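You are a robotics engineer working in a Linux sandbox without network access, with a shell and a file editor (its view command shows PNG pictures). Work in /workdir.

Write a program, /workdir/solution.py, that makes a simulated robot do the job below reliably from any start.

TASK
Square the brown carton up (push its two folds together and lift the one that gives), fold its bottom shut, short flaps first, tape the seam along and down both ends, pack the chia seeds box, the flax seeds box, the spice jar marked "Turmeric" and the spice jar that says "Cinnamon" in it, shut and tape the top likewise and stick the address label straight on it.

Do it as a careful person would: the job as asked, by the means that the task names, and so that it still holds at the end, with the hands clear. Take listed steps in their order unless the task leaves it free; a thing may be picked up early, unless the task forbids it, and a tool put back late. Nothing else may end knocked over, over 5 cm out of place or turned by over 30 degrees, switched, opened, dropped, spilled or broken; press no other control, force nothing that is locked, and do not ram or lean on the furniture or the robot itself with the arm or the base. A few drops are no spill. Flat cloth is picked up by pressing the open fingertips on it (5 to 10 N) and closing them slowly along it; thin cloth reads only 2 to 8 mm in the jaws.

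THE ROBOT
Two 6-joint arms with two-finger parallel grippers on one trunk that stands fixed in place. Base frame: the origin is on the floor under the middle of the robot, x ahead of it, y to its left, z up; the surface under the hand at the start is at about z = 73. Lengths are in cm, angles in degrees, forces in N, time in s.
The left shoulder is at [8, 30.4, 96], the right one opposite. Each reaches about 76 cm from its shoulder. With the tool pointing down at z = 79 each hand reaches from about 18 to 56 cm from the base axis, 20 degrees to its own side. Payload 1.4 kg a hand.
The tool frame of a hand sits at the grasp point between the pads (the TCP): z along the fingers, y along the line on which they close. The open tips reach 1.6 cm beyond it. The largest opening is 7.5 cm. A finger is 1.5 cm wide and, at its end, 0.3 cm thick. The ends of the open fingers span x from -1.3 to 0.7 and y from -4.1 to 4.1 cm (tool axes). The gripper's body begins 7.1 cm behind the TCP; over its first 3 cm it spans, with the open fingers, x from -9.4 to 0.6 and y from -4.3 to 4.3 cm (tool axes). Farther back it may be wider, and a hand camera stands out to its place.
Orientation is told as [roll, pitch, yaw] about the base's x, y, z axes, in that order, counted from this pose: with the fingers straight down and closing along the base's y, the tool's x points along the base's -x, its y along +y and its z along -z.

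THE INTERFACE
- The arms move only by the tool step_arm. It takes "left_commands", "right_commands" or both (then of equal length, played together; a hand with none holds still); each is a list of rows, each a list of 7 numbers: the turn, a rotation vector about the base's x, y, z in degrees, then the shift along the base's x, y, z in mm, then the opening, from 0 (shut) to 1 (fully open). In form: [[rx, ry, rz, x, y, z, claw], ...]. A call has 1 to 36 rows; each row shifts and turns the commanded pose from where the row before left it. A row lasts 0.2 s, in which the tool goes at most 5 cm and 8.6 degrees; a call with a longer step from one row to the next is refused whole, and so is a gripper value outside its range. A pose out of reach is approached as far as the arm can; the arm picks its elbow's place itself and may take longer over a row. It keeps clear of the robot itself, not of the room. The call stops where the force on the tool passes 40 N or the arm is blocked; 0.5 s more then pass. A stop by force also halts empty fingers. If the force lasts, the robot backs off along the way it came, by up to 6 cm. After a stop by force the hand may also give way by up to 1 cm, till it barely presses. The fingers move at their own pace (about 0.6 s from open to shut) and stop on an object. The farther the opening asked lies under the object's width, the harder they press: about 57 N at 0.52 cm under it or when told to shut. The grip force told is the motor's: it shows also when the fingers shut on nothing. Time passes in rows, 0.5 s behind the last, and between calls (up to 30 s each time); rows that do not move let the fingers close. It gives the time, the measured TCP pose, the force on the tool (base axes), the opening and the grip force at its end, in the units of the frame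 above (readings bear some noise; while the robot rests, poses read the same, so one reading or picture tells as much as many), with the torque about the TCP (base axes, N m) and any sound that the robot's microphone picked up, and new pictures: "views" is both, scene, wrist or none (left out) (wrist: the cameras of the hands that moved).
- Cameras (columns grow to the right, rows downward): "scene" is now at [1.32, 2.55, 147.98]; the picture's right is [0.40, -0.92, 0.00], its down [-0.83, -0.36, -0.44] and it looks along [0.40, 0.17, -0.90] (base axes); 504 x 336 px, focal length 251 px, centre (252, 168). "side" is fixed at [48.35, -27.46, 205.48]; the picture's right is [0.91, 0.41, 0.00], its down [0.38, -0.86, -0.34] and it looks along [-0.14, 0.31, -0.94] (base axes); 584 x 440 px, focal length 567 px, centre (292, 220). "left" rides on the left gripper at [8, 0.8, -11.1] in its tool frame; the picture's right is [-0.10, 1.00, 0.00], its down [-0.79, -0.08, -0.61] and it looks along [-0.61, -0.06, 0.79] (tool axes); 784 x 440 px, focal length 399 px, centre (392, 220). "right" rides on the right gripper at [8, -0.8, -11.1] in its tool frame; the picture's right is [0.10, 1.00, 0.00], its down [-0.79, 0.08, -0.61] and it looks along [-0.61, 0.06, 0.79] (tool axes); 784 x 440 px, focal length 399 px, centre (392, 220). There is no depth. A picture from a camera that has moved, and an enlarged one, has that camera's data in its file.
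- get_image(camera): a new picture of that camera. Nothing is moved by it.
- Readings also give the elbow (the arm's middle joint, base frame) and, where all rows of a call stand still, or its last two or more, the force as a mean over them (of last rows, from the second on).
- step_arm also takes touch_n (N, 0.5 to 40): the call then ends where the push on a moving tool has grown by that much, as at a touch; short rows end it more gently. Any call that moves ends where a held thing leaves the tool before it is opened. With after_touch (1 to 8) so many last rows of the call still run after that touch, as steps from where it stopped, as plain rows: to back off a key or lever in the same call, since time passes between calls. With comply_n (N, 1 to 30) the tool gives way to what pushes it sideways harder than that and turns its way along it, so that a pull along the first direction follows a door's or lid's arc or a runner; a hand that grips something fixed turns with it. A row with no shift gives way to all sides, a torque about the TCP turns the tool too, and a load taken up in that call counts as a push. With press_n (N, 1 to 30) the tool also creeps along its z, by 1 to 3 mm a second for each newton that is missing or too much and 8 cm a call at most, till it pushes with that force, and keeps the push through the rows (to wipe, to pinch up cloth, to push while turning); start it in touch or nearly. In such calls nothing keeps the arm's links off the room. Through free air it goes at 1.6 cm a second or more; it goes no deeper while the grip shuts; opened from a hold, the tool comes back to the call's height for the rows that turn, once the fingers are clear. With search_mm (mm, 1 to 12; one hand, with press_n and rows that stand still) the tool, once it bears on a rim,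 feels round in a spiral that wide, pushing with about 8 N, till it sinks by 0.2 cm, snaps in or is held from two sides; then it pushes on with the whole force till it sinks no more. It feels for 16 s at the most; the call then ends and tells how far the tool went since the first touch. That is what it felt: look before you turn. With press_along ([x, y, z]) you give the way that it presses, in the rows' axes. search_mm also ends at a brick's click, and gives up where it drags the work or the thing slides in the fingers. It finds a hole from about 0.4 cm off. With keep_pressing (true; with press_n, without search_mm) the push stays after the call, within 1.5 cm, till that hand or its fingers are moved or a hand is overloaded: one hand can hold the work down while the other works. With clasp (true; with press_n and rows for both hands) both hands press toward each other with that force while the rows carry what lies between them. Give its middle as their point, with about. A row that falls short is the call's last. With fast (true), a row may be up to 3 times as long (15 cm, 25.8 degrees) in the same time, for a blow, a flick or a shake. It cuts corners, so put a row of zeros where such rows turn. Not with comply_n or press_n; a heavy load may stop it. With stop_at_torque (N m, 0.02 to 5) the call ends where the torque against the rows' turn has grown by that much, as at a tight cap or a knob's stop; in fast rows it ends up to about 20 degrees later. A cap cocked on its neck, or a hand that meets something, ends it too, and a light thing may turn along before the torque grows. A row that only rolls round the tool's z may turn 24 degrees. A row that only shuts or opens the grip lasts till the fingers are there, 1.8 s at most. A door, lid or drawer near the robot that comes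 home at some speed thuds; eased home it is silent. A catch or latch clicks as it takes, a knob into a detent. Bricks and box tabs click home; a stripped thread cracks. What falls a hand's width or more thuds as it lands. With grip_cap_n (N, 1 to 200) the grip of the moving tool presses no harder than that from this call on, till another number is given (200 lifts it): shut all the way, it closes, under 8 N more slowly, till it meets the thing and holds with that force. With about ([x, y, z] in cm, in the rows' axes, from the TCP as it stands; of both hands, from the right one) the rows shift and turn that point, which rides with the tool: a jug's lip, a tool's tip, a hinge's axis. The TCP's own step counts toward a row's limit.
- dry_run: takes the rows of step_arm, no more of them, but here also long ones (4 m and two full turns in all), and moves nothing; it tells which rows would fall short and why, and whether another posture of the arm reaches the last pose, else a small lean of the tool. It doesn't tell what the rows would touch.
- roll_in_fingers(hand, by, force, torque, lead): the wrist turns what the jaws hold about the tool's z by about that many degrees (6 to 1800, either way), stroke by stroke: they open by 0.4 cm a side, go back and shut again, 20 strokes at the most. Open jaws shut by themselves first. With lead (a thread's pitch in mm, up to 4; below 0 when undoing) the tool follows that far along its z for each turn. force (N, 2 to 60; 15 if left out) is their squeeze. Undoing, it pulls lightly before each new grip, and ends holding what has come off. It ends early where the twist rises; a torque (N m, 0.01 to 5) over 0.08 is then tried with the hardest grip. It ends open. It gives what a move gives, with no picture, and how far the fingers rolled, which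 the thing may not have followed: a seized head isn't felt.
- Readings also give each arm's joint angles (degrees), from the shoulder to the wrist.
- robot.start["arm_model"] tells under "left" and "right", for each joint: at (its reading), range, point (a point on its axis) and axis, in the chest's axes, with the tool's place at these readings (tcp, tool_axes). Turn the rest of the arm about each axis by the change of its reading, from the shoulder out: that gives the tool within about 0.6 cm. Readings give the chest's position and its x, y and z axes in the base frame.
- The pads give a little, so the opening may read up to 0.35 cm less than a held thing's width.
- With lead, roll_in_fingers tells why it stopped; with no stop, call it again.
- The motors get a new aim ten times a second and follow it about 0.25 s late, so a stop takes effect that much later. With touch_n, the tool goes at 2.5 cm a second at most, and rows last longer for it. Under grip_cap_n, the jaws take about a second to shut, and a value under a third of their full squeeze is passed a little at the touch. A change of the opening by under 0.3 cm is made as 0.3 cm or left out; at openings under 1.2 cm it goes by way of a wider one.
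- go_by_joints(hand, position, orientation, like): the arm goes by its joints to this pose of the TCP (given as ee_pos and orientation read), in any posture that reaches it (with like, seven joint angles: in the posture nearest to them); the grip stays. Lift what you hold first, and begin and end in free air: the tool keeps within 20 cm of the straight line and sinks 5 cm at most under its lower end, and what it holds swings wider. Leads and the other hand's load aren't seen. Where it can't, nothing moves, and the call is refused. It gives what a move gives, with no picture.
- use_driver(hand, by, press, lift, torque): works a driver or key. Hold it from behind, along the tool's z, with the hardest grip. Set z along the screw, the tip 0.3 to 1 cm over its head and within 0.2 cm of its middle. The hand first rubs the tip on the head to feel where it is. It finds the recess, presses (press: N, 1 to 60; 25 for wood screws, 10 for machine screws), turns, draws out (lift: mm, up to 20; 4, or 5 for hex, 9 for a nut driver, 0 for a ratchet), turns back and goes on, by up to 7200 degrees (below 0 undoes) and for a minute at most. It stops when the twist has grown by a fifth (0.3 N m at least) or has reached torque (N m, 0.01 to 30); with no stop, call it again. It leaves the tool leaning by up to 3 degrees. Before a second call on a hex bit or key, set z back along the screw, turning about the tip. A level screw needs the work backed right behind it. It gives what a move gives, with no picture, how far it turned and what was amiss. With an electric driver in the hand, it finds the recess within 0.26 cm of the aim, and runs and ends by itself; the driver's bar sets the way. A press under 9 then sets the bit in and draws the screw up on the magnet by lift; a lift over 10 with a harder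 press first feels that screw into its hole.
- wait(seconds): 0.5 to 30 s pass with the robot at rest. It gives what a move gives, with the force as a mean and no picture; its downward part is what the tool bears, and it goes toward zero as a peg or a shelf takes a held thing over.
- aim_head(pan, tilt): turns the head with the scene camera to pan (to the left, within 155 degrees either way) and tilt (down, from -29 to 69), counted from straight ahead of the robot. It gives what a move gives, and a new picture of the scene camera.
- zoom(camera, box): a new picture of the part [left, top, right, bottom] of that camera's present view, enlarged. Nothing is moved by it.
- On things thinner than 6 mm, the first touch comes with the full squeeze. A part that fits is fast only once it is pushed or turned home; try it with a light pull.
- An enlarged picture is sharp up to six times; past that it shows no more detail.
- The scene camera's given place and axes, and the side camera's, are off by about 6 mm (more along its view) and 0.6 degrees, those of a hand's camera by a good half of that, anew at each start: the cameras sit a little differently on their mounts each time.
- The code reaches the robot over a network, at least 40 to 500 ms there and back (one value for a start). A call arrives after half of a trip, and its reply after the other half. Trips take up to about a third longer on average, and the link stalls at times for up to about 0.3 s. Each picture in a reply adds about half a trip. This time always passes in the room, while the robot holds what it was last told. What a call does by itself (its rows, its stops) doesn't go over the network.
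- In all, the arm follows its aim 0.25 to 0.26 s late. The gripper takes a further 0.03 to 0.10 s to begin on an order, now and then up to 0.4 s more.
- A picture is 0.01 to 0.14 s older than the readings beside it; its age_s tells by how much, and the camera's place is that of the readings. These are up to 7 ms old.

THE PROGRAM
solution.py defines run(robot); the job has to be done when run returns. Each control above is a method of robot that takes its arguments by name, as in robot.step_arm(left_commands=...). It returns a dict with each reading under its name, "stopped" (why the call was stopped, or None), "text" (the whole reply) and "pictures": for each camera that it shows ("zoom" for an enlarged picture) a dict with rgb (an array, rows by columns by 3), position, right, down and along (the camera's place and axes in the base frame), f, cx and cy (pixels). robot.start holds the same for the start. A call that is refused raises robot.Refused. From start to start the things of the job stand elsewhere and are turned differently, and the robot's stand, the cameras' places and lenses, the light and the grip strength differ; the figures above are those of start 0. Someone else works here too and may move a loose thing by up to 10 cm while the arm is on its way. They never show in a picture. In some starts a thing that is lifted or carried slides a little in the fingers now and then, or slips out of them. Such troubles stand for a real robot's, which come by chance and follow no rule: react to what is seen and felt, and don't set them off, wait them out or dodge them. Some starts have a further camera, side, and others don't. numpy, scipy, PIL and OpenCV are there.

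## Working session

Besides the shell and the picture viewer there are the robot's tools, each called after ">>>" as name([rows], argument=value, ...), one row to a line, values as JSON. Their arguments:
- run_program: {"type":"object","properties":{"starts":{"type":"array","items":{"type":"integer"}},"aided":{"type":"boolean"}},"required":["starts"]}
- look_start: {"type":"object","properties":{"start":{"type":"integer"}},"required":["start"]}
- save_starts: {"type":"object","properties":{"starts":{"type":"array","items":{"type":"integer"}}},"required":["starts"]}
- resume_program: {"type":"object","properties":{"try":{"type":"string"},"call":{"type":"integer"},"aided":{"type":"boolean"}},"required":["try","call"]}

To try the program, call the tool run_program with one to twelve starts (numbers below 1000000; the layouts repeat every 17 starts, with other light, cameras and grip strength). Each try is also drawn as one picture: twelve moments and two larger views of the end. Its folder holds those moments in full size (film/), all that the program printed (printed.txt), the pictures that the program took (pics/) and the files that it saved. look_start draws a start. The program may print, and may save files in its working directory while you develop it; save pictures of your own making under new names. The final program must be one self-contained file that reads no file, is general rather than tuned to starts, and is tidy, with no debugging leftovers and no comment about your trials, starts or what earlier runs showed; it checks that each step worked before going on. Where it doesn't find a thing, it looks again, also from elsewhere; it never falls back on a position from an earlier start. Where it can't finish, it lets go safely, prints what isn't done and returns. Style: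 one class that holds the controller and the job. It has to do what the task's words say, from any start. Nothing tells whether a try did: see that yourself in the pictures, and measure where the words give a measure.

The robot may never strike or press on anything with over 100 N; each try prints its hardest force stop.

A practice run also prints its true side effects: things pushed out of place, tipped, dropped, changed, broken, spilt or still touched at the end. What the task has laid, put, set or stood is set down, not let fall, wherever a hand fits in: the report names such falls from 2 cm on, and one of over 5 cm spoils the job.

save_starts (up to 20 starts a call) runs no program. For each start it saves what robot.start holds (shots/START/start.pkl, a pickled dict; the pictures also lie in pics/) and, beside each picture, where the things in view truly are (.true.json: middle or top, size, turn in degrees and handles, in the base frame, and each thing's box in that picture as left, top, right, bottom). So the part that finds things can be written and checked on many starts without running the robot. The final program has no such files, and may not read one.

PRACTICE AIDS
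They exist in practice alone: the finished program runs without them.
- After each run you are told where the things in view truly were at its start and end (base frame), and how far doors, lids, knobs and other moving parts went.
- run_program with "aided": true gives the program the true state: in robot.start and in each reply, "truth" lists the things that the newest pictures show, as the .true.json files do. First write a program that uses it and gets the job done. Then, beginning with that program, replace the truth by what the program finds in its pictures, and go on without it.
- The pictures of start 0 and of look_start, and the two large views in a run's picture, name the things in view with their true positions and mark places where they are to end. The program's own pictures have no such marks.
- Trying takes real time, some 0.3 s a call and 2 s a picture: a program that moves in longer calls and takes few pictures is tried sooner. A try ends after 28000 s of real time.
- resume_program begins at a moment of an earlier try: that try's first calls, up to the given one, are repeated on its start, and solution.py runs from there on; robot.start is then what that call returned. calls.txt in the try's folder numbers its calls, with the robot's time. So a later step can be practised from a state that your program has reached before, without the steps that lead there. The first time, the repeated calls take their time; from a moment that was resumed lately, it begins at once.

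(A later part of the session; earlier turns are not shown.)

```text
truly, at the end (base frame, cm): brown carton middle [51.8, -14.7, 78.0], turned -49.0 degrees; chia seeds box middle [50.6, -19.7, 77.4], turned 41.0 degrees; brown carton inside top [46.8, -19.1, 73.8], turned -49.0 degrees; flax seeds box middle [46.2, -15.3, 77.4], turned 41.0 degrees; spice jar middle [46.3, -23.8, 77.2], turned -57.0 degrees; spice jar middle [41.9, -18.9, 77.2], turned -75.0 degrees; address label middle [49.2, -17.5, 83.0], turned 43.0 degrees; parcel fittings tray middle [53.3, -56.9, 73.4], turned -88.0 degrees; red tape gun middle [53.2, -56.7, 76.4], turned 2.0 degrees; brown carton back wall middle [41.9, -23.6, 78.0], turned to 90.5 degrees (shut 90.0, open 0.0); brown carton back top flap middle [44.4, -21.4, 82.8], turned to 90.2 degrees (shut 90.0, open 0.0)
truly, parts that move: brown carton left bottom flap turns from 90 (shut) to 0 (open) degrees: 0 at the start, -0.6 to 111.7 on the way, 89.6 at the end; brown carton front bottom flap turns from 90 (shut) to 0 (open) degrees: 0 at the start, -1.1 to 90.4 on the way, 90 at the end; brown carton back bottom flap turns from 90 (shut) to 0 (open) degrees: 0 at the start, -7.6 to 90.4 on the way, 90 at the end; brown carton left wall turns from 90 (shut) to 0 (open) degrees: 2 at the start, 2 to 135 on the way, 89.5 at the end; brown carton right bottom flap turns from 90 (shut) to 0 (open) degrees: -0 at the start, -2 to 104 on the way, 89.8 at the end; brown carton back wall turns from 90 (shut) to 0 (open) degrees: 178 at the start, 45 to 178 on the way, 90.5 at the end; brown carton left top flap turns from 90 (shut) to 0 (open) degrees: 0 at the start, 0 to 100 on the way, 89.9 at the end; brown carton front top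 flap turns from 90 (shut) to 0 (open) degrees: 0 at the start, -8.4 to 90.4 on the way, 90.2 at the end
   TROUBLE did not get hold of the flap
The carton is packed, taped and labelled.

start 169: the program ran to its end; ended at 1813 s after 609 calls; force stops 0; side effects: none; picture: runs/100_start169/film.png
truly, at the start (base frame, cm): brown carton middle [45.8, -10.5, 73.2], turned -88.0 degrees; chia seeds box middle [38.1, 24.2, 77.2], turned -19.0 degrees; brown carton inside top [41.5, -10.6, 79.8], turned -88.0 degrees; flax seeds box middle [47.9, 20.0, 77.2], turned -28.0 degrees; spice jar middle [34.9, 16.4, 77.0], turned -13.0 degrees; spice jar middle [44.5, 12.2, 77.0], turned -31.0 degrees; address label middle [46.9, 31.4, 81.0], turned -23.0 degrees; brown carton left bottom flap middle [37.9, -8.2, 73.8], turned to 0.0 degrees (shut 90.0, open 0.0); brown carton front bottom flap middle [37.6, -10.7, 73.2], turned to 0.0 degrees (shut 90.0, open 0.0); brown carton left wall middle [45.7, -7.9, 73.8], turned to 2.0 degrees (shut 90.0, open 0.0); brown carton back bottom flap middle [38.0, -23.7, 74.0], turned to 0.0 degrees (shut 90.0, open 0.0); lid middle [44.5, 12.2, 79.9], turned -31.0 degrees; lid middle [34.9, 16.4, 79.9], turned -13.0 degrees; brown carton back wall middle [46.2, -23.4, 74.0], turned to 178.0 degrees (shut 90.0, open 0.0); brown carton left top flap middle [53.4, -7.7, 73.8], turned to 0.0 degrees (shut 90.0, open 0.0); brown carton front top flap middle [53.9, -10.2, 73.2], turned to 0.0 degrees (shut 90.0, open 0.0)
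truly, at the end (base frame, cm): brown carton middle [52.6, -14.5, 78.0], turned -49.0 degrees; chia seeds box middle [51.5, -19.9, 77.4], turned 42.0 degrees; brown carton inside top [47.6, -18.8, 73.8], turned -49.0 degrees; flax seeds box middle [47.2, -15.0, 77.4], turned 40.0 degrees; spice jar middle [47.1, -24.0, 77.2], turned 58.0 degrees; spice jar middle [43.0, -18.8, 77.2], turned 27.0 degrees; address label middle [49.6, -16.3, 83.0], turned -140.0 degrees; red tape gun middle [44.4, -46.3, 76.4], turned -8.0 degrees; parcel fittings tray middle [44.3, -46.9, 73.4], turned -98.0 degrees; label feeder middle [48.3, 35.2, 77.2], turned -25.0 degrees; brown carton back wall middle [42.6, -23.3, 78.0], turned to 90.3 degrees (shut 90.0, open 0.0); brown carton back top flap middle [45.1, -21.1, 82.8], turned to 90.2 degrees (shut 90.0, open 0.0); lid middle [47.1, -24.0, 80.2], turned 58.0 degrees
truly, parts that move: brown carton left bottom flap turns from 90 (shut) to 0 (open) degrees: 0 at the start, 0 to 107.5 on the way, 89.6 at the end; brown carton front bottom flap turns from 90 (shut) to 0 (open) degrees: 0 at the start, 0 to 90.4 on the way, 90 at the end; brown carton left wall turns from 90 (shut) to 0 (open) degrees: 2 at the start, 2 to 91.8 on the way, 89.7 at the end; brown carton back bottom flap turns from 90 (shut) to 0 (open) degrees: 0 at the start, -7.6 to 90.4 on the way, 90 at the end; brown carton back wall turns from 90 (shut) to 0 (open) degrees: 178 at the start, 45 to 178 on the way, 90.3 at the end; brown carton left top flap turns from 90 (shut) to 0 (open) degrees: 0 at the start, 0 to 99.9 on the way, 89.9 at the end; brown carton front top flap turns from 90 (shut) to 0 (open) degrees: 0 at the start, -11.2 to 90.4 on the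 way, 90.2 at the end; brown carton right bottom flap turns from 90 (shut) to 0 (open) degrees: -0 at the start, -1 to 104.5 on the way, 89.6 at the end
   TROUBLE did not get hold of the flap
The carton is packed, taped and labelled.

start 170: the program ran to its end; ended at 1764 s after 600 calls; force stops 0; side effects: none; picture: runs/100_start170/film.png
truly, at the start (base frame, cm): brown carton middle [33.4, -1.2, 73.2], turned -84.0 degrees; chia seeds box middle [35.5, 38.8, 77.2], turned -134.0 degrees; brown carton inside top [29.2, -1.6, 79.8], turned -84.0 degrees; flax seeds box middle [27.5, 31.7, 77.2], turned -143.0 degrees; spice jar middle [29.7, 45.1, 77.0], turned -128.0 degrees; spice jar middle [21.9, 38.1, 77.0], turned -146.0 degrees; address label middle [38.4, 27.8, 81.0], turned -138.0 degrees; lid middle [29.7, 45.1, 79.9], turned -128.0 degrees; lid middle [21.9, 38.1, 79.9], turned -146.0 degrees; brown carton left bottom flap middle [25.4, 0.6, 73.8], turned to 0.0 degrees (shut 90.0, open 0.0); brown carton left wall middle [33.1, 1.3, 73.8], turned to 2.0 degrees (shut 90.0, open 0.0); brown carton front bottom flap middle [25.3, -2.0, 73.2], turned to 0.0 degrees (shut 90.0, open 0.0); parcel parts tray middle [34.3, 32.4, 73.4], turned -138.0 degrees; brown carton left top flap middle [40.8, 2.1, 73.8], turned to 0.0 degrees (shut 90.0, open 0.0); label feeder middle [40.9, 25.0, 77.2], turned -138.0 degrees; brown carton front top flap middle [41.5, -0.4, 73.2], turned to 0.0 degrees (shut 90.0, open 0.0)
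truly, at the end (base frame, cm): brown carton middle [52.1, -13.0, 78.0], turned -48.0 degrees; chia seeds box middle [51.0, -18.4, 77.4], turned -138.0 degrees; brown carton inside top [47.2, -17.4, 73.8], turned -48.0 degrees; flax seeds box middle [46.7, -13.5, 77.4], turned 42.0 degrees; spice jar middle [47.1, -22.3, 77.2], turned -131.0 degrees; spice jar middle [42.6, -17.3, 77.2], turned -104.0 degrees; address label middle [48.8, -15.4, 83.0], turned -138.0 degrees; red tape gun middle [32.7, -42.4, 76.4], turned 1.0 degrees; parcel fittings tray middle [33.0, -42.7, 73.4], turned -89.0 degrees; parcel parts tray middle [34.3, 32.4, 73.4], turned -138.0 degrees; label feeder middle [40.9, 25.0, 77.2], turned -138.0 degrees
truly, parts that move: brown carton left bottom flap turns from 90 (shut) to 0 (open) degrees: 0 at the start, 0 to 106.2 on the way, 89.6 at the end; brown carton left wall turns from 90 (shut) to 0 (open) degrees: 2 at the start, 2 to 89.6 on the way, 89.5 at the end; brown carton front bottom flap turns from 90 (shut) to 0 (open) degrees: 0 at the start, -4.1 to 90.4 on the way, 90 at the end; brown carton left top flap turns from 90 (shut) to 0 (open) degrees: 0 at the start, 0 to 99.9 on the way, 89.9 at the end; brown carton front top flap turns from 90 (shut) to 0 (open) degrees: 0 at the start, -10.7 to 90.4 on the way, 90.2 at the end; brown carton back bottom flap turns from 90 (shut) to 0 (open) degrees: 0 at the start, -14.2 to 90.4 on the way, 90 at the end; brown carton back wall turns from 90 (shut) to 0 (open) degrees: 178 at the start, 46.7 to 178 on the way, 90.5 at the end; brown carton back top flap turns from 90 (shut) to 0 (open) degrees: 0 at the start, -1 to 90.4 on the way, 90.2 at the end
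The carton is packed, taped and labelled.

start 171: the program ran to its end; ended at 2090 s after 761 calls; force stops 0; side effects: none; picture: runs/100_start171/film.png
truly, at the start (base frame, cm): brown carton middle [40.9, -8.2, 73.2], turned -102.0 degrees; chia seeds box middle [47.4, 16.7, 77.2], turned 97.0 degrees; brown carton inside top [36.8, -7.4, 79.8], turned -102.0 degrees; flax seeds box middle [46.8, 27.3, 77.2], turned 88.0 degrees; spice jar middle [55.9, 17.3, 77.0], turned 103.0 degrees; spice jar middle [55.3, 27.8, 77.0], turned 85.0 degrees; address label middle [37.0, 21.3, 81.0], turned 93.0 degrees; label feeder middle [33.2, 21.1, 77.2], turned 93.0 degrees; brown carton left bottom flap middle [33.8, -4.2, 73.8], turned to 0.0 degrees (shut 90.0, open 0.0); brown carton front bottom flap middle [32.9, -6.6, 73.2], turned to 0.0 degrees (shut 90.0, open 0.0); brown carton back bottom flap middle [30.3, -19.3, 74.0], turned to 0.0 degrees (shut 90.0, open 0.0); brown carton left wall middle [41.4, -5.8, 73.8], turned to 2.0 degrees (shut 90.0, open 0.0); brown carton back wall middle [38.3, -20.9, 74.0], turned to 178.0 degrees (shut 90.0, open 0.0); parcel parts tray middle [43.1, 21.6, 73.4], turned 93.0 degrees; brown carton left top flap middle [49.0, -7.3, 73.8], turned to 0.0 degrees (shut 90.0, open 0.0); brown carton front top flap middle [48.9, -9.8, 73.2], turned to 0.0 degrees (shut 90.0, open 0.0)
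truly, at the end (base frame, cm): brown carton middle [55.7, -16.5, 78.0], turned -49.0 degrees; chia seeds box middle [54.3, -21.9, 77.4], turned -139.0 degrees; brown carton inside top [50.7, -20.8, 73.8], turned -49.0 degrees; flax seeds box middle [50.0, -16.7, 77.4], turned -139.0 degrees; spice jar middle [49.4, -24.6, 77.1], turned -52.0 degrees; spice jar middle [45.8, -20.4, 77.2], turned -139.0 degrees; address label middle [37.0, 21.3, 81.0], turned 93.0 degrees; red tape gun middle [44.3, -50.1, 76.4], turned 26.0 degrees; parcel fittings tray middle [44.3, -49.2, 73.4], turned -79.0 degrees; label feeder middle [33.2, 21.1, 77.2], turned 93.0 degrees; brown carton back wall middle [45.7, -25.3, 78.0], turned to 90.4 degrees (shut 90.0, open 0.0)
truly, parts that move: brown carton left bottom flap turns from 90 (shut) to 0 (open) degrees: 0 at the start, 0 to 107 on the way, 89.6 at the end; brown carton front bottom flap turns from 90 (shut) to 0 (open) degrees: 0 at the start, -1.5 to 90.4 on the way, 90 at the end; brown carton back bottom flap turns from 90 (shut) to 0 (open) degrees: 0 at the start, -13.4 to 90.4 on the way, 90 at the end; brown carton left wall turns from 90 (shut) to 0 (open) degrees: 2 at the start, 2 to 91.7 on the way, 89.6 at the end; brown carton back wall turns from 90 (shut) to 0 (open) degrees: 178 at the start, 45 to 178 on the way, 90.4 at the end; brown carton left top flap turns from 90 (shut) to 0 (open) degrees: 0 at the start, 0 to 99.9 on the way, 89.7 at the end; brown carton front top flap turns from 90 (shut) to 0 (open) degrees: 0 at the start, -11.4 to 90.4 on the way, 90 at the end; brown carton back top flap turns from 90 (shut) to 0 (open) degrees: 0 at the start, -0.3 to 90.4 on the way, 90 at the end
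   TROUBLE the roller got stuck
Gave up: the roller got stuck. Not done: tape the top, stick the label on, put the tape gu

start 172: the program ran to its end; ended at 2298 s after 773 calls; force stops 0; side effects: none; picture: runs/100_start172/film.png
truly, at the start (base frame, cm): brown carton middle [40.4, -9.9, 73.2], turned -94.0 degrees; chia seeds box middle [32.5, 17.2, 77.2], turned 21.0 degrees; brown carton inside top [36.2, -9.7, 79.8], turned -94.0 degrees; flax seeds box middle [42.7, 20.4, 77.2], turned 12.0 degrees; spice jar middle [35.2, 9.1, 77.0], turned 27.0 degrees; spice jar middle [45.2, 12.2, 77.0], turned 9.0 degrees; address label middle [34.5, 28.4, 81.0], turned 17.0 degrees; brown carton left bottom flap middle [32.8, -6.9, 73.8], turned to 0.0 degrees (shut 90.0, open 0.0); brown carton front bottom flap middle [32.2, -9.4, 73.2], turned to 0.0 degrees (shut 90.0, open 0.0); lid middle [35.2, 9.1, 79.9], turned 27.0 degrees; label feeder middle [33.3, 32.0, 77.2], turned 17.0 degrees; brown carton back bottom flap middle [31.4, -22.4, 74.0], turned to 0.0 degrees (shut 90.0, open 0.0); brown carton left wall middle [40.5, -7.4, 73.8], turned to 2.0 degrees (shut 90.0, open 0.0); brown carton back wall middle [39.5, -22.9, 74.0], turned to 178.0 degrees (shut 90.0, open 0.0); brown carton left top flap middle [48.3, -7.9, 73.8], turned to 0.0 degrees (shut 90.0, open 0.0); lid middle [45.2, 12.2, 79.9], turned 9.0 degrees
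truly, at the end (base frame, cm): brown carton middle [51.1, -14.2, 78.0], turned -47.0 degrees; chia seeds box middle [49.9, -19.6, 77.4], turned -137.0 degrees; brown carton inside top [46.3, -18.7, 73.8], turned -47.0 degrees; flax seeds box middle [45.6, -14.9, 77.4], turned 42.0 degrees; spice jar middle [46.0, -23.3, 77.2], turned 24.0 degrees; spice jar middle [42.7, -19.4, 77.1], turned 81.0 degrees; address label middle [48.5, -16.2, 83.0], turned -135.0 degrees; red tape gun middle [37.7, -45.0, 76.4], turned -4.0 degrees; parcel fittings tray middle [37.9, -45.6, 73.4], turned -93.0 degrees; label feeder middle [33.3, 32.0, 77.2], turned 17.0 degrees; brown carton back wall middle [41.3, -23.2, 78.0], turned to 89.9 degrees (shut 90.0, open 0.0); brown carton back top flap middle [43.8, -21.0, 82.8], turned to 90.2 degrees (shut 90.0, open 0.0); lid middle [46.0, -23.3, 80.2], turned 24.0 degrees
truly, parts that move: brown carton left bottom flap turns from 90 (shut) to 0 (open) degrees: 0 at the start, -0.9 to 103.7 on the way, 89.6 at the end; brown carton front bottom flap turns from 90 (shut) to 0 (open) degrees: 0 at the start, -3.2 to 90.4 on the way, 90 at the end; brown carton back bottom flap turns from 90 (shut) to 0 (open) degrees: 0 at the start, -13.1 to 90.4 on the way, 90 at the end; brown carton left wall turns from 90 (shut) to 0 (open) degrees: 2 at the start, 2 to 132.2 on the way, 90.1 at the end; brown carton back wall turns from 90 (shut) to 0 (open) degrees: 178 at the start, 47.8 to 178 on the way, 89.9 at the end; brown carton left top flap turns from 90 (shut) to 0 (open) degrees: 0 at the start, 0 to 91 on the way, 89.8 at the end; brown carton front top flap turns from 90 (shut) to 0 (open) degrees: 0 at the start, -11.7 to 90.4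 on the way, 90.2 at the end; brown carton back top flap turns from 90 (shut) to 0 (open) degrees: 0 at the start, 0 to 90.4 on the way, 90.2 at the end
   TROUBLE could not lay the carton straight
The carton is packed, taped and labelled.

start 173: the program ran to its end; ended at 1514 s after 573 calls; force stops 0; side effects: none; picture: runs/100_start173/film.png
truly, at the start (base frame, cm): brown carton middle [47.2, -14.4, 73.2], turned -86.0 degrees; chia seeds box middle [43.1, 16.8, 77.2], turned -76.0 degrees; brown carton inside top [43.0, -14.6, 79.8], turned -86.0 degrees; flax seeds box middle [45.0, 6.3, 77.2], turned -85.0 degrees; spice jar middle [34.7, 15.1, 77.0], turned -70.0 degrees; spice jar middle [36.6, 4.7, 77.0], turned -88.0 degrees; address label middle [53.9, 13.5, 81.0], turned -80.0 degrees; lid middle [36.6, 4.7, 79.9], turned -88.0 degrees; brown carton left bottom flap middle [39.3, -12.3, 73.8], turned to 0.0 degrees (shut 90.0, open 0.0); brown carton front bottom flap middle [39.1, -14.9, 73.2], turned to 0.0 degrees (shut 90.0, open 0.0); brown carton left wall middle [47.1, -11.9, 73.8], turned to 2.0 degrees (shut 90.0, open 0.0); brown carton back bottom flap middle [39.9, -27.8, 74.0], turned to 0.0 degrees (shut 90.0, open 0.0); lid middle [34.7, 15.1, 79.9], turned -70.0 degrees; brown carton back wall middle [48.0, -27.3, 74.0], turned to 178.0 degrees (shut 90.0, open 0.0); brown carton left top flap middle [54.8, -11.4, 73.8], turned to 0.0 degrees (shut 90.0, open 0.0); brown carton front top flap middle [55.3, -13.9, 73.2], turned to 0.0 degrees (shut 90.0, open 0.0)
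truly, at the end (base frame, cm): brown carton middle [51.2, -15.1, 78.0], turned -49.0 degrees; chia seeds box middle [50.4, -20.9, 77.4], turned 40.0 degrees; brown carton inside top [46.2, -19.5, 73.8], turned -49.0 degrees; flax seeds box middle [45.7, -15.9, 77.4], turned 41.0 degrees; spice jar middle [45.9, -24.3, 77.2], turned -179.0 degrees; spice jar middle [41.5, -19.1, 77.2], turned -44.0 degrees; address label middle [47.4, -16.9, 83.0], turned -139.0 degrees; red tape gun middle [48.3, -49.8, 76.4], turned 1.0 degrees; parcel fittings tray middle [48.9, -50.4, 73.4], turned -89.0 degrees; brown carton back wall middle [41.2, -23.9, 78.0], turned to 90.3 degrees (shut 90.0, open 0.0); brown carton back top flap middle [43.7, -21.7, 82.8], turned to 90.2 degrees (shut 90.0, open 0.0); lid middle [45.9, -24.3, 80.2], turned -179.0 degrees
truly, parts that move: brown carton left bottom flap turns from 90 (shut) to 0 (open) degrees: 0 at the start, 0 to 107.2 on the way, 89.6 at the end; brown carton front bottom flap turns from 90 (shut) to 0 (open) degrees: 0 at the start, -1.5 to 90.4 on the way, 90 at the end; brown carton left wall turns from 90 (shut) to 0 (open) degrees: 2 at the start, 2 to 135 on the way, 89.7 at the end; brown carton back bottom flap turns from 90 (shut) to 0 (open) degrees: 0 at the start, -13.3 to 90.4 on the way, 90 at the end; brown carton back wall turns from 90 (shut) to 0 (open) degrees: 178 at the start, 45 to 178 on the way, 90.3 at the end; brown carton left top flap turns from 90 (shut) to 0 (open) degrees: 0 at the start, 0 to 100 on the way, 89.9 at the end; brown carton front top flap turns from 90 (shut) to 0 (open) degrees: 0 at the start, -10.1 to 90.4 on the way, 90.2 at the end; brown carton right bottom flap turns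 from 90 (shut) to 0 (open) degrees: -0 at the start, -0.2 to 107.1 on the way, 89.8 at the end
The carton is packed, taped and labelled.

start 174: the program ran to its end; ended at 1591 s after 556 calls; force stops 0; side effects: none; picture: runs/100_start174/film.png
truly, at the start (base frame, cm): brown carton middle [51.7, -6.3, 73.2], turned -82.0 degrees; chia seeds box middle [52.4, 25.7, 77.2], turned -93.0 degrees; brown carton inside top [47.5, -6.9, 79.8], turned -82.0 degrees; flax seeds box middle [51.0, 15.1, 77.2], turned -102.0 degrees; spice jar middle [44.0, 26.6, 77.0], turned -87.0 degrees; spice jar middle [42.6, 16.2, 77.0], turned -105.0 degrees; address label middle [61.8, 19.2, 81.0], turned -97.0 degrees; brown carton left bottom flap middle [43.7, -4.9, 73.8], turned to 0.0 degrees (shut 90.0, open 0.0); brown carton front bottom flap middle [43.7, -7.5, 73.2], turned to 0.0 degrees (shut 90.0, open 0.0); brown carton back bottom flap middle [45.5, -20.3, 74.0], turned to 0.0 degrees (shut 90.0, open 0.0); brown carton left wall middle [51.4, -3.8, 73.8], turned to 2.0 degrees (shut 90.0, open 0.0); lid middle [42.6, 16.2, 79.9], turned -105.0 degrees; brown carton back wall middle [53.5, -19.2, 74.0], turned to 178.0 degrees (shut 90.0, open 0.0); brown carton left top flap middle [59.0, -2.8, 73.8], turned to 0.0 degrees (shut 90.0, open 0.0); brown carton front top flap middle [59.8, -5.2, 73.2], turned to 0.0 degrees (shut 90.0, open 0.0); lid middle [44.0, 26.6, 79.9], turned -87.0 degrees
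truly, at the end (base frame, cm): brown carton middle [52.2, -14.5, 78.0], turned -49.0 degrees; chia seeds box middle [51.0, -20.0, 77.4], turned 39.0 degrees; brown carton inside top [47.1, -18.9, 73.8], turned -49.0 degrees; flax seeds box middle [46.7, -14.8, 77.4], turned 41.0 degrees; spice jar middle [46.7, -23.6, 77.2], turned -92.0 degrees; spice jar middle [42.8, -18.8, 77.2], turned -49.0 degrees; address label middle [48.7, -16.3, 83.0], turned -139.0 degrees; brown carton back wall middle [42.1, -23.3, 78.0], turned to 90.4 degrees (shut 90.0, open 0.0); parcel fittings tray middle [54.4, -44.2, 73.4], turned -89.0 degrees; red tape gun middle [54.4, -43.6, 76.4], turned 1.0 degrees; brown carton back top flap middle [44.6, -21.1, 82.8], turned to 90.2 degrees (shut 90.0, open 0.0)
truly, parts that move: brown carton left bottom flap turns from 90 (shut) to 0 (open) degrees: 0 at the start, 0 to 105.5 on the way, 89.6 at the end; brown carton front bottom flap turns from 90 (shut) to 0 (open) degrees: 0 at the start, -3.3 to 90.4 on the way, 90 at the end; brown carton back bottom flap turns from 90 (shut) to 0 (open) degrees: 0 at the start, -12.6 to 90.4 on the way, 90 at the end; brown carton left wall turns from 90 (shut) to 0 (open) degrees: 2 at the start, 2 to 89.6 on the way, 89.6 at the end; brown carton back wall turns from 90 (shut) to 0 (open) degrees: 178 at the start, 46.6 to 178 on the way, 90.4 at the end; brown carton left top flap turns from 90 (shut) to 0 (open) degrees: 0 at the start, 0 to 99.9 on the way, 89.9 at the end; brown carton front top flap turns from 90 (shut) to 0 (open) degrees: 0 at the start, -9.9 to 90.4 on the way, 90.2 at the end; brown carton back top flap turns from 90 (shut) to 0 (open) degrees: 0 at the start, 0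 to 90.4 on the way, 90.2 at the end
The carton is packed, taped and labelled.

start 175: the program ran to its end; ended at 1657 s after 560 calls; force stops 0; side effects: none; picture: runs/100_start175/film.png
truly, at the start (base frame, cm): brown carton middle [34.4, -13.4, 73.2], turned -92.0 degrees; chia seeds box middle [36.9, 15.4, 77.2], turned -87.0 degrees; brown carton inside top [30.2, -13.3, 79.8], turned -92.0 degrees; flax seeds box middle [36.7, 4.7, 77.2], turned -96.0 degrees; spice jar middle [28.4, 15.4, 77.0], turned -81.0 degrees; spice jar middle [28.2, 4.9, 77.0], turned -99.0 degrees; address label middle [46.9, 10.0, 81.0], turned -91.0 degrees; lid middle [28.4, 15.4, 79.9], turned -81.0 degrees; lid middle [28.2, 4.9, 79.9], turned -99.0 degrees; brown carton left wall middle [34.5, -10.9, 73.8], turned to 2.0 degrees (shut 90.0, open 0.0); brown carton left bottom flap middle [26.7, -10.7, 73.8], turned to 0.0 degrees (shut 90.0, open 0.0); brown carton front bottom flap middle [26.3, -13.2, 73.2], turned to 0.0 degrees (shut 90.0, open 0.0); parcel parts tray middle [40.8, 10.1, 73.4], turned -91.0 degrees; brown carton left top flap middle [42.2, -11.1, 73.8], turned to 0.0 degrees (shut 90.0, open 0.0); brown carton back wall middle [34.1, -26.4, 74.0], turned to 178.0 degrees (shut 90.0, open 0.0); brown carton back bottom flap middle [25.9, -26.2, 74.0], turned to 0.0 degrees (shut 90.0, open 0.0)
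truly, at the end (base frame, cm): brown carton middle [51.0, -14.4, 78.0], turned -50.0 degrees; chia seeds box middle [49.7, -19.6, 77.4], turned -142.0 degrees; flax seeds box middle [45.9, -14.8, 77.4], turned 40.0 degrees; spice jar middle [45.4, -23.0, 77.2], turned -102.0 degrees; spice jar middle [41.7, -18.2, 77.2], turned -119.0 degrees; address label middle [47.9, -16.7, 83.0], turned -139.0 degrees; red tape gun middle [39.1, -48.4, 76.4], turned -3.0 degrees; parcel fittings tray middle [39.4, -48.6, 73.4], turned -93.0 degrees; brown carton back wall middle [40.8, -23.0, 78.0], turned to 90.4 degrees (shut 90.0, open 0.0); brown carton back top flap middle [43.3, -20.9, 82.8], turned to 90.2 degrees (shut 90.0, open 0.0)
truly, parts that move: brown carton left wall turns from 90 (shut) to 0 (open) degrees: 2 at the start, 2 to 130.5 on the way, 89.6 at the end; brown carton left bottom flap turns from 90 (shut) to 0 (open) degrees: 0 at the start, -0.1 to 105.5 on the way, 89.6 at the end; brown carton front bottom flap turns from 90 (shut) to 0 (open) degrees: 0 at the start, -3.3 to 90.4 on the way, 90 at the end; brown carton left top flap turns from 90 (shut) to 0 (open) degrees: 0 at the start, 0 to 99.9 on the way, 89.9 at the end; brown carton back wall turns from 90 (shut) to 0 (open) degrees: 178 at the start, 49.5 to 178 on the way, 90.4 at the end; brown carton back bottom flap turns from 90 (shut) to 0 (open) degrees: 0 at the start, -13.1 to 90.4 on the way, 90 at the end; brown carton front top flap turns from 90 (shut) to 0 (open) degrees: 0 at the start, -12.5 to 90.4 on the way, 90.2 at the end; brown carton back top flap turns from 90 (shut) to 0 (open) degrees: 0 at the start, -0.3 to 90.4 on the way, 90.2 at the end
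The carton is packed, taped and labelled.

start 176: the program ran to its end; ended at 1773 s after 572 calls; force stops 0; side effects: none; picture: runs/100_start176/film.png
truly, at the start (base frame, cm): brown carton middle [44.8, -28.2, 73.2], turned 29.0 degrees; chia seeds box middle [45.8, 25.5, 77.2], turned -154.0 degrees; brown carton inside top [46.8, -31.9, 79.8], turned 29.0 degrees; flax seeds box middle [35.9, 21.4, 77.2], turned -163.0 degrees; spice jar middle [42.4, 33.2, 77.0], turned -148.0 degrees; spice jar middle [32.7, 29.3, 77.0], turned -166.0 degrees; address label middle [44.8, 14.1, 81.0], turned -158.0 degrees; lid middle [32.7, 29.3, 79.9], turned -166.0 degrees; brown carton left top flap middle [38.9, -22.6, 73.8], turned to 0.0 degrees (shut 90.0, open 0.0); lid middle [42.4, 33.2, 79.9], turned -148.0 degrees; brown carton front top flap middle [40.9, -21.0, 73.2], turned to 0.0 degrees (shut 90.0, open 0.0); brown carton left wall middle [42.6, -29.4, 73.8], turned to 2.0 degrees (shut 90.0, open 0.0); brown carton back top flap middle [52.3, -14.8, 74.0], turned to 0.0 degrees (shut 90.0, open 0.0); brown carton right top flap middle [54.7, -13.9, 73.4], turned to -0.0 degrees (shut 90.0, open 0.0); label feeder middle [46.3, 10.6, 77.2], turned -158.0 degrees; brown carton back wall middle [56.2, -21.9, 74.0], turned to 178.0 degrees (shut 90.0, open 0.0)
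truly, at the end (base frame, cm): brown carton middle [52.0, -14.3, 78.0], turned -49.0 degrees; chia seeds box middle [50.8, -20.0, 77.4], turned -138.0 degrees; brown carton inside top [47.0, -18.7, 73.8], turned -49.0 degrees; flax seeds box middle [46.4, -14.8, 77.4], turned -138.0 degrees; spice jar middle [46.5, -23.4, 77.2], turned 59.0 degrees; spice jar middle [42.6, -18.8, 77.2], turned -136.0 degrees; address label middle [48.8, -16.8, 83.0], turned -137.0 degrees; red tape gun middle [44.5, -56.8, 76.4], turned -8.0 degrees; parcel fittings tray middle [44.5, -57.4, 73.4], turned -98.0 degrees; brown carton back wall middle [42.0, -23.2, 78.0], turned to 90.6 degrees (shut 90.0, open 0.0); brown carton back top flap middle [44.5, -21.0, 82.8], turned to 90.2 degrees (shut 90.0, open 0.0)
truly, parts that move: brown carton left top flap turns from 90 (shut) to 0 (open) degrees: 0 at the start, 0 to 100.1 on the way, 89.9 at the end; brown carton front top flap turns from 90 (shut) to 0 (open) degrees: 0 at the start, -10.7 to 90.4 on the way, 90.2 at the end; brown carton left wall turns from 90 (shut) to 0 (open) degrees: 2 at the start, 2 to 135 on the way, 89.4 at the end; brown carton back top flap turns from 90 (shut) to 0 (open) degrees: 0 at the start, -0.4 to 90.4 on the way, 90.2 at the end; brown carton right top flap turns from 90 (shut) to 0 (open) degrees: -0 at the start, -0 to 100.2 on the way, 89.9 at the end; brown carton back wall turns from 90 (shut) to 0 (open) degrees: 178 at the start, 45 to 178 on the way, 90.6 at the end; brown carton left bottom flap turns from 90 (shut) to 0 (open) degrees: 0 at the start, 0 to 106.2 on the way, 89.6 at the end; brown carton front bottom flap turns from 90 (shut) to 0 (open) degrees: 0 at the start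, -0.9 to 90.4 on the way, 90 at the end
The carton is packed, taped and labelled.
```

```bash
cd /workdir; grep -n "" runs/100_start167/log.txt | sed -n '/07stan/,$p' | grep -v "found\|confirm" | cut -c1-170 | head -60
```

```text
80:[325] 07stanupri t=926 real=979 cpu=78
81:   chia seeds box True right 0.48 [-0.57 -0.   -0.82] [ 36.25 -19.67  73.7 ]
82:   check [-0.34 -0.05 -2.02] 0.45 86.86
83:   width 3.54 [-0.12 -0.   -0.59]
84:   down [-0.02 -0.02 -0.2 ]
85:  m q=1.17 at [ 34.5 -16.   78.2] yaw -101.1 skew 90 up [ 2. -2. -2.  0.] [347]  
86:   packed [3.36 2.33] -2.01 0.52
87:[348] 08packchiaseedbox t=975 real=1032 cpu=80
88:   flax seeds box True left 0.48 [-0.57 -0.   -0.82] [ 37.53 -13.19  73.7 ]
89:   check [-0.13  0.01 -0.6 ] 0.43 107.32
90:   width 3.51 [-0.09 -0.08 -0.01]
91:   down [ 0.04 -0.19  0.03]
92:  m q=1.15 at [ 34.5 -16.   78.2] yaw -101.1 skew 90 up [ 2. -3. -2.  0.] [369]  
93:   packed [-3.    2.45] -0.55 0.52
94:[370] 09packflaxseedbox t=1026 real=1084 cpu=82
95:   turmeric jar False left 1.00 [-0.26 -0.   -0.97] [41.5  0.  73.5]
96:   check [ 0.07 -0.23  0.22] 0.39 234.83
97:   width 3.81 [-0.12  0.01 -0.29]
98:   down [ 0.01  0.03 -0.33]
99:   turmeric jar 1 right 0.53 [-0.17 -0.   -0.98] [ 30.44 -18.54  73.7 ]
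100:   check [ 0.07 -0.06 -0.05] 0.41 199.65
101:   width 3.86 [ 0.   -0.19 -0.39]
102:   down [ 0.08  0.01 -0.23]
103:  m q=1.15 at [ 34.5 -16.   78.2] yaw -101.1 skew 90 up [ 2. -3. -2.  0.] [409]  
104:[409] 10packturmjar t=1112 real=1180 cpu=86
105:   cinnamon jar True right 0.53 [-0.09 -0.   -1.  ] [ 31.72 -12.06  73.7 ]
106:   check [ 0.01 -0.1   0.05] 0.43 259.12
107:   width 3.83 [-0.05 -0.14 -0.28]
108:[425] in ['pack', 'carry_goods', 'steer']
109:   TROUBLE something is in the way of the right hand
112:  SEARCH q=1.21 at [ 34.1 -17.2  78.2] yaw -98.1 skew 90 up [ 1. -1. -3. -2.] [445]  
113:   cinnamon jar True right 0.61 [-0.17 -0.   -0.98] [ 31.14 -13.41  73.7 ]
114:   check [ 0.25 -0.24  0.02] 0.38 257.66
115:   width 3.86 [-0.05 -0.12 -0.42]
116:[461] in ['pack', 'carry_goods', 'steer']
117:   TROUBLE something is in the way of the right hand
120:  SEARCH q=1.21 at [ 34.1 -17.2  78.2] yaw -98.1 skew 90 up [ 1. -1. -3. -2.] [481]  
121:   cinnamon jar True right 0.60 [-0.09 -0.   -1.  ] [ 31.15 -13.43  73.7 ]
122:   check [ 0.06 -0.04  0.  ] 0.44 259.55
123:   width 3.81 [-0.08 -0.14 -0.28]
124:[496] in ['pack', 'carry_goods', 'steer']
125:   TROUBLE something is in the way of the right hand
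128:  SEARCH q=1.20 at [ 34.1 -17.2  78.2] yaw -98.2 skew 90 up [ 1. -1. -3. -2.] [515]  
129:   cinnamon jar True right 0.60 [-0.17 -0.   -0.98] [ 31.15 -13.39  73.7 ]
130:   check [ 0.01 -0.1   0.04] 0.41 258.15
131:   width 3.81 [-0.16 -0.02 -0.17]
132:[531] in ['pack', 'carry_goods', 'steer']
133:   TROUBLE something is in the way of the right hand
136:  SEARCH q=1.21 at [ 34.1 -17.1  78.2] yaw -98.3 skew 90 up [ 1. -1. -3. -2.] [551]  
137:   cinnamon jar True right 0.59 [-0.17 -0.   -0.98] [ 31.15 -13.38  73.7 ]
138:   check [ 0.02 -0.11 -0.05] 0.42 257.61
139:   width 3.78 [-0.16 -0.09 -0.33]
140:[566] in ['pack', 'carry_goods', 'steer']
141:   TROUBLE something is in the way of the right hand
142:Gave up: something is in the way of the right hand. Not done: pack the cinnamon jar, fold the short top flaps, fold the long top flaps, tape the top, stick the label 
```

```bash
cd /workdir && grep -n "" runs/100_start171/log.txt | sed -n '/11pack/,$p' | grep -v "found\|confirm" | cut -c1-150 | head -90
```

```text
114:[431] 11packcinnjar t=1207 real=1283 cpu=76
116:   overlap 0.8432437
117:  m q=1.30 at [ 34.2 -11.2  78.2] yaw -100.0 skew 90 up [ 1. 59.  0. 59.] [443]  
118:[443] 12foldshortopflap t=1256 real=1332 cpu=78
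120:   overlap 0.9073087
121:  m q=1.14 at [ 46.4 -18.5  78.2] yaw -47.7 skew 90 up [ 0. 60.  1. 61.] [455]  
123:   overlap 0.8389157
124:  m q=1.21 at [ 46.5 -18.7  78.2] yaw -47.8 skew 90 up [ 2. 88. 42. 90.] [474]  
126:   overlap 0.73123556
127:  m q=1.29 at [ 46.4 -18.8  78.2] yaw -47.2 skew 90 up [42. 87. 41. 88.] [489]  
128:[489] 13foldlongtopflap t=1391 real=1503 cpu=84
130:   gun [ 0.55 -0.01 -0.24 -0.43  0.32  0.09] 0.46
131:   roll [12.5  -0.11 -3.78] 
132:   roll [10.18 -0.07 -4.03]  rip
133:   roll [10.16 -0.12 -1.  ]  rip
134:   roll [11.28 -0.06 -0.11] 
135:   roll [7.62 0.   0.69] 
136:   roll [ 7.09 -0.4   0.52]  rip
137:   roll [ 1.61 -0.67  0.46]  rip, rip
138:   roll [-9.95 -0.09 -1.39]  rip, rip, rip, rip rip,
139:[522] in ['tape_shut', 'tape_seam', 'roll_tape']
140:   TROUBLE the roller got stuck
142:  SEARCH q=1.23 at [ 46.3 -18.8  78.2] yaw -46.2 skew 90 up [90. 90. 90. 90.] [543]  
143:   tape [-1.15 -0.39 -0.36 -0.35]
145:   gun [ 0.65  0.06 -0.2  -0.32  0.5   0.11] 0.47
146:   roll [12.42  0.01 -3.97] 
147:   roll [10.34  0.06 -3.74]  rip
148:   roll [10.33 -0.16 -0.97]  rip
149:   roll [11.63  0.14  0.  ] 
150:   roll [7.8  0.07 0.76] 
151:   roll [ 7.3  -0.38  0.5 ]  rip
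152:   roll [ 1.35 -0.72  0.45]  rip, rip
153:   roll [-9.67 -0.72 -1.82]  rip, rip, rip, rip rip
154:[576] in ['tape_shut', 'tape_seam', 'roll_tape']
155:   TROUBLE the roller got stuck
157:  SEARCH q=1.22 at [ 47.4 -19.5  78.2] yaw -47.5 skew 90 up [90. 90. 90. 90.] [597]  
158:   tape [-1.14 -0.39 -0.36 -0.35]
160:   gun [ 0.57 -0.04 -0.29 -0.36  0.42 -0.09] 0.48
161:   roll [12.68 -0.06 -3.94] 
162:   roll [ 9.38 -0.29 -4.04]  rip
163:   roll [ 9.37 -0.37 -0.79]  rip
164:   roll [11.22 -0.01 -0.06] 
165:   roll [ 7.01 -0.1   0.84] 
166:   roll [ 6.39 -0.39  0.62]  rip
167:   roll [ 1.54 -0.66  0.59]  rip, rip
168:   roll [-9.74 -0.81 -1.98]  rip, rip, rip, rip rip
169:[630] in ['tape_shut', 'tape_seam', 'roll_tape']
170:   TROUBLE the roller got stuck
172:  SEARCH q=1.22 at [ 48.8 -21.1  78.2] yaw -46.2 skew 90 up [90. 90. 90. 90.] [651]  
173:   tape [-1.13 -0.4  -0.35 -0.35]
175:   overlap 0.8624539
176:  m q=1.19 at [ 47.8 -19.   78.2] yaw -46.0 skew 90 up [90. 90. 90. 90.] [660]  
178:   gun [ 0.69 -0.05 -0.25 -0.58  0.45  0.  ] 0.46
179:   roll [12.57 -0.16 -3.88] 
180:   roll [10.5  -0.1  -3.75]  rip
181:   roll [10.44 -0.38 -0.83]  rip
182:   roll [11.48 -0.13  0.03] 
183:   roll [ 7.94 -0.22  0.73] 
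184:   roll [ 7.5  -0.52  0.53]  rip
185:   roll [ 1.53 -0.78  0.5 ]  rip, rip
186:   roll [-9.57 -0.96 -2.  ]  rip, rip, rip, rip rip
187:[693] in ['tape_shut', 'tape_seam', 'roll_tape']
188:   TROUBLE the roller got stuck
190:  SEARCH q=1.21 at [ 49.  -19.7  78.2] yaw -46.8 skew 90 up [90. 90. 90. 90.] [715]  
191:   tape [-1.13 -0.4  -0.36 -0.35]
193:   gun [ 0.69 -0.06 -0.27 -0.38  0.45 -0.42] 0.46
194:   roll [12.68  0.04 -3.73] 
195:   roll [10.52 -0.01 -3.76]  rip
196:   roll [ 9.7  -0.05  0.11]  rip
197:   roll [11.34 -0.1   0.04] 
198:   roll [ 7.85 -0.17  0.76] 
199:   roll [ 7.31 -0.5   0.54]  rip
200:   roll [ 1.61 -0.81  0.49]  rip, rip
201:   roll [-9.51 -0.94 -1.87]  rip, rip, rip, rip, rip
202:[748] in ['tape_shut', 'tape_seam', 'roll_tape']
203:   TROUBLE the roller got stuck
204:Gave up: the roller got stuck. Not done: tape the top, stick the label on, put the tape gun back, take the hands away
```

```bash
cd /workdir && cat > /tmp/r.py <<'EOF'
import glob,re
for f in sorted(glob.glob('runs/100_start*/log.txt')+glob.glob('runs/098_start*/log.txt')):
    seqs=[];cur=None
    for l in open(f):
        if l.startswith('   gun ['): cur=[]; seqs.append((l,cur))
        m=re.match(r'x*\s+roll \[(.*?)\](.*)',l)
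        if m and cur is not None: cur.append(([float(x) for x in m.group(1).split()],m.group(2)))
    for g,s in seqs:
        k=[i for i,(p,h) in enumerate(s) if -1<p[0]<3.5]
        if not k: print(f[5:17],'short',len(s)); continue
        if '171' in f and seqs.index((g,s))>1: continue
        print(f[5:8],f[14:17],' '.join('%5.1f,%4.1f%s'%(p[0],p[2],'!' if 'snap' in h else ' ') for p,h in s[k[0]:-1]))
EOF
python3 /tmp/r.py
```

```text
098 153   2.0, 0.9   -8.3, 1.0  -11.7,-0.7   -9.8,-1.3   -9.8,-3.8   -9.8,-4.2!
098 153   1.5, 0.7   -9.5, 0.1  -11.5,-0.8   -9.7,-2.0   -9.7,-3.9   -9.7,-4.0!
098 154   2.2, 1.0   -8.1, 1.0  -11.0,-0.8   -9.9,-1.3   -9.9,-4.1   -9.9,-4.4!
098 154   2.1, 0.7   -8.1, 0.6  -11.0,-0.8   -9.8,-1.6   -9.8,-4.0   -9.8,-4.3!
098 155   2.6, 1.1   -7.9, 1.2  -11.1,-1.1  -10.0,-1.1  -10.0,-4.1   -9.9,-4.6!
098 155   2.4, 0.8   -8.0, 1.0  -11.1,-1.4   -9.8,-1.4   -9.7,-4.6   -9.8,-4.6!
098 156   1.8, 0.7   -8.3, 0.9  -11.5,-0.6   -9.7,-1.0   -9.7,-3.4   -9.8,-4.0!
098 156   1.5, 0.5   -9.2, 0.0  -11.3,-0.8  -12.3,-0.8   -9.5,-1.6   -9.5,-3.5   -9.6,-3.7!
098 157   2.3, 1.1   -8.2, 1.1  -11.3,-0.6   -9.9,-1.0   -9.9,-3.7   -9.8,-4.1!
098 158   2.2, 1.1   -8.1, 1.3  -11.1,-0.8   -9.6,-1.0   -9.6,-4.1   -9.5,-4.3!
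098 158   2.2, 0.9   -8.0, 1.1  -11.0,-1.0   -9.8,-1.1   -9.7,-4.3   -9.7,-4.3!
098 159   2.2, 1.0 
098 159   2.6, 1.2   -7.9, 1.1  -11.1,-0.7   -9.9,-1.1   -9.9,-3.6  -10.0,-4.1!
098 159   2.2, 0.9   -8.0, 0.9  -11.2,-0.7  -10.0,-1.4  -10.0,-4.0  -10.1,-4.0!
098 160   2.1, 1.2   -8.3, 1.2  -11.4,-0.7  -10.3,-1.1  -10.3,-3.9  -10.2,-4.1!
098 160   1.8, 0.9   -8.3, 1.0  -11.4,-0.9  -10.0,-1.0   -9.9,-3.9   -9.9,-4.1!
098 161   2.1, 0.9   -8.3, 1.1  -11.2,-0.8   -9.9,-1.0   -9.8,-3.8   -9.9,-4.1!
098 161   1.7, 0.7   -8.5, 0.8  -11.2,-0.7   -9.7,-1.4   -9.7,-3.7   -9.7,-3.9!
098 162   2.7, 1.4   -8.0, 1.5  -11.8,-0.9  -10.4,-0.7  -10.5,-3.7  -10.5,-4.0!
098_start163 short 10
098 163   2.6, 1.2   -8.1, 1.2  -11.5,-1.2  -10.1,-1.1   -9.9,-4.1   -9.9,-4.4!
098 163   2.1, 0.9   -8.0, 0.9  -11.1,-1.1   -9.8,-1.2   -9.8,-4.2   -9.8,-4.3!
098 164   2.5, 1.6   -8.1, 1.3  -11.6,-0.7  -10.5,-1.0  -10.5,-3.9  -10.4,-3.9!
098 164   1.9, 1.0   -8.5, 0.7  -11.6,-0.6  -10.0,-1.5  -10.0,-3.8  -10.0,-3.8!
100 165   2.4, 1.1   -8.1, 1.1  -11.2,-0.9  -10.0,-1.1  -10.0,-4.0  -10.1,-4.3!
100 165   2.2, 0.8   -8.0, 0.7  -11.0,-0.9   -9.8,-1.5   -9.8,-4.1   -9.9,-4.1!
100 166   2.4, 1.2   -8.1, 1.1  -11.5,-0.7   -9.3,-0.9   -9.3,-3.8   -9.3,-4.2!
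100 166   2.2, 1.1   -8.1, 1.1  -11.2,-0.8   -9.9,-0.9   -9.9,-3.8   -9.9,-4.0!
100 167   2.9, 1.4   -8.1, 1.1  -11.7,-0.7  -10.6,-0.8  -10.7,-3.9  -10.7,-3.9!
100 168   2.8, 1.3   -7.8, 1.2  -11.2,-0.8  -10.3,-1.1  -10.3,-3.9  -10.4,-4.2!
100 168   2.5, 0.9   -7.8, 0.8  -11.1,-0.9  -10.1,-1.2  -10.1,-3.9  -10.2,-4.0!
100 169   2.3, 1.0   -8.1, 1.0  -11.0,-0.9   -9.8,-1.2   -9.8,-3.9   -9.9,-4.3!
100 169   1.7, 0.6   -8.4, 0.6  -11.2,-0.9   -9.7,-1.5   -9.6,-3.9   -9.7,-4.1!
100 170   1.8, 0.9   -8.3, 0.9  -11.4,-0.7   -9.7,-1.2   -9.6,-3.6   -9.6,-4.1!
100 170   1.7, 0.7   -8.4, 0.8  -11.3,-0.8   -9.7,-1.2   -9.6,-3.9   -9.6,-4.2!
100 171   1.6, 0.7   -9.8,-1.3  -11.2,-0.9  -12.2,-0.7   -9.5,-1.8   -9.4,-3.8   -9.5,-4.0!
100 171   1.6, 0.5 
100 172   2.3, 1.0   -8.2, 1.1  -11.3,-0.9  -10.0,-1.0  -10.0,-4.0   -9.9,-4.3!
100 172   0.9, 0.9   -8.6, 1.0  -11.7,-0.4   -9.9,-1.1   -9.8,-3.4   -9.8,-3.6!
100 173   2.0, 0.8   -8.4, 0.7  -11.3,-0.6  -10.1,-1.4  -10.0,-3.6  -10.2,-3.8!
100 173   1.5, 0.7   -8.6, 0.5  -11.7,-0.4   -9.8,-1.4   -9.8,-3.4  -10.0,-3.5!
100 174   2.2, 1.0   -8.2, 1.0  -11.1,-0.8   -9.9,-1.1   -9.8,-3.8   -9.9,-4.2!
100 174   2.0, 0.8   -8.1, 0.8  -11.1,-0.9   -9.7,-1.0   -9.6,-3.9   -9.7,-4.1!
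100 175   2.2, 1.2   -8.2, 1.3  -11.1,-0.6  -10.2,-1.2  -10.1,-3.9   -9.8,-4.1!
100 175   1.7, 0.9   -8.2, 1.2  -11.1,-0.5   -9.7,-1.0   -9.7,-3.8   -9.7,-3.9!
100 176   2.1, 1.1   -8.3, 1.1  -11.5,-0.6  -10.1,-1.2  -10.1,-3.8  -10.1,-4.0!
100 176   1.8, 0.8   -8.4, 0.9  -11.2,-0.6  -10.0,-1.2  -10.0,-3.7  -10.0,-3.8!
```

```bash
cd /workdir && cat from; cat dev/fall.py | head -30; sed -n '385,428p' runs/100_start167/calls.txt | cut -c1-130; grep -n "^PLACES" -A3 src/*.py; grep -n "def goods_grip" -A22 src/b_models.py
```

```text
#!/bin/bash
# from RUN CALL FIRST LAST
cd /workdir; (echo "FIRST, LAST = $3, $4"; cat dev/from.py) > dev/_from.py; ./build dev/_from.py runs/$1/st_$(printf %04d $2)*
def run(robot):
    import sys
    out = sys.stdout; sys.stdout = open('log.txt', 'w', buffering=1)
    b = Dev(robot); R = np.random.default_rng(int(robot.start['left_ee_pos'][0] * 100))
    def tr(name):
        b.call('get_image', camera='scene')
        key = name.split()[0]
        return [(t['centre'], t['yaw'], t['tilt']) for t in b.truth if key in t['name'].lower()]
    try:
        b.survey(); b.mark('survey')
        for name in list(PLACES)[:2] * 2:
          try:
            b.dropped.pop(name, 0); size = b.sizes[name]; flat = name not in JARS and R.uniform() < .5
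            lie = THINGS[name][2][2 if flat else 1]
            if flat:
                b.things[name] = b.things[name] + (0, 0, 90); b.sizes[name] = size = (3.6, 5.6, 7.4)
            spots = np.vstack([b.free_spots(name, h) for h in SIDE]); index, twist = grid(range(len(spots)), np.arange(0, 360, 30))
            x, y, hd, cost = spots[index].T
            frames = standing(x, y, hd + twist, b.floor_at(x, y)) @ own_foot(lie)
            lowered = shift(np.outer([8, 2.5, 0], Z)) @ frames[:, None]; cost = cost + R.uniform(0, .6, len(cost))
            plans = []
            for hand in SIDE:
                for lean in (-20, -35, -50):
                    for side in (1, -1):
                        f = -sin(lean) * X - cos(lean) * Z
                        plans.append(b.goods_plan(hand, name, tool(f, side * X, (0, 0, 4.6)), lowered, b.obstacles(['table', 'trays', name]), cost))
            plan = b.best_plan('lay', plans)
            b.carry_goods(name, plan['hand'], plan['grip'], plan['take'], plan['lowered'])
            b.park(); b.dropped[name] = THINGS[name][2]; b.sizes[name] = THINGS[name][2][0]; b.things[name] = b.things[name] + np.r_[R.normal(0, 2.5, 2), 0]
            print('LAID', name, lie, tr(name))
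385 1058.1 s step_arm
386 1059.7 s step_arm
387 1065.4 s step_arm
388 1066.7 s step_arm
389 1071.6 s step_arm
390 1076.5 s step_arm
391 1076.7 s get_image
392 1077.0 s zoom
393 1078.6 s step_arm
394 1080.5 s step_arm
395 1082.0 s step_arm
396 1085.8 s step_arm
397 1087.9 s step_arm
398 1093.0 s step_arm
399 1094.3 s step_arm
400 1096.2 s step_arm
401 1098.1 s step_arm
402 1100.0 s step_arm
403 1101.7 s step_arm
404 1103.2 s step_arm
405 1104.9 s step_arm
406 1106.4 s step_arm
407 1108.7 s step_arm
408 1112.5 s step_arm
409 1112.7 s zoom
410 1115.9 s step_arm
411 1123.0 s step_arm
412 1123.2 s get_image
413 1123.5 s zoom
414 1125.0 s step_arm
415 1127.0 s step_arm
416 1128.4 s step_arm
417 1132.5 s step_arm
418 1134.4 s step_arm
419 1141.9 s step_arm
420 1143.2 s step_arm
421 1145.1 s step_arm
422 1146.9 s step_arm
423 1148.8 s step_arm
424 1150.5 s step_arm
425 1152.0 s step_arm
426 1153.2 s step_arm
427 1155.5 s step_arm
428 1157.8 s step_arm
src/b_models.py:243:PLACES = {'chia seeds box': (3.3, 2.4), 'flax seeds box': (-3.3, 2.4), 'turmeric jar': (3.3, -3.5), 'cinnamon jar': (-3.3, -3.5)}
src/b_models.py-244-JARS = 'turmeric jar', 'cinnamon jar'
src/b_models.py-245-WORK_SPOT, HEAD = np.array([42, -18, TABLE]), np.array([1, 0, 148])
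src/b_models.py-246-# Where (x, y, yaw) the arms are best able to work on the standing carton.
159:def goods_grip(size, lean, offset=0, camera_side=1):
160-    """A hand's pose on one of the goods: near the top of one that stands, low on one that lies."""
161-    fingers = -sin(lean) * X - cos(lean) * Z
162-    tip = (.8, 0, size[2] / 2 - .7) if fallen(size) else (offset, 0, size[2] - 1) + .9 * fingers
163-    return tool(fingers, camera_side * X, tip)
164-
165-
166-def jaws_for(size):
167-    """How far a hand opens to take one of the goods."""
168-    return 6.2 if size[1] < 5 else FULL_OPENING
169-
170-
171-def goods_load(size, grip):
172-    """What a hand has to know of a jar or packet that it holds."""
173-    if size == JAR_SIZES[0]:
174-        balls = np.array([(0, 0, z, JAR_RADIUS) for z in (.8, 3, 5.2)])
175-    else:
176-        balls = np.array([(x * (size[0] / 2 - .7), y * (size[1] / 2 - .7), z, .8)
177-                          for x in (1, -1) for y in (1, -1) for z in np.linspace(.5, size[2] - .6, 3)])
178-    frame = np.linalg.inv(grip)
179-    return {'frame': frame, 'weight': 1., 'centre': apply(frame, size[2] / 2 * Z),
180-            'balls': np.column_stack([apply(frame, balls[:, :3]), balls[:, 3]])}
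181-
```

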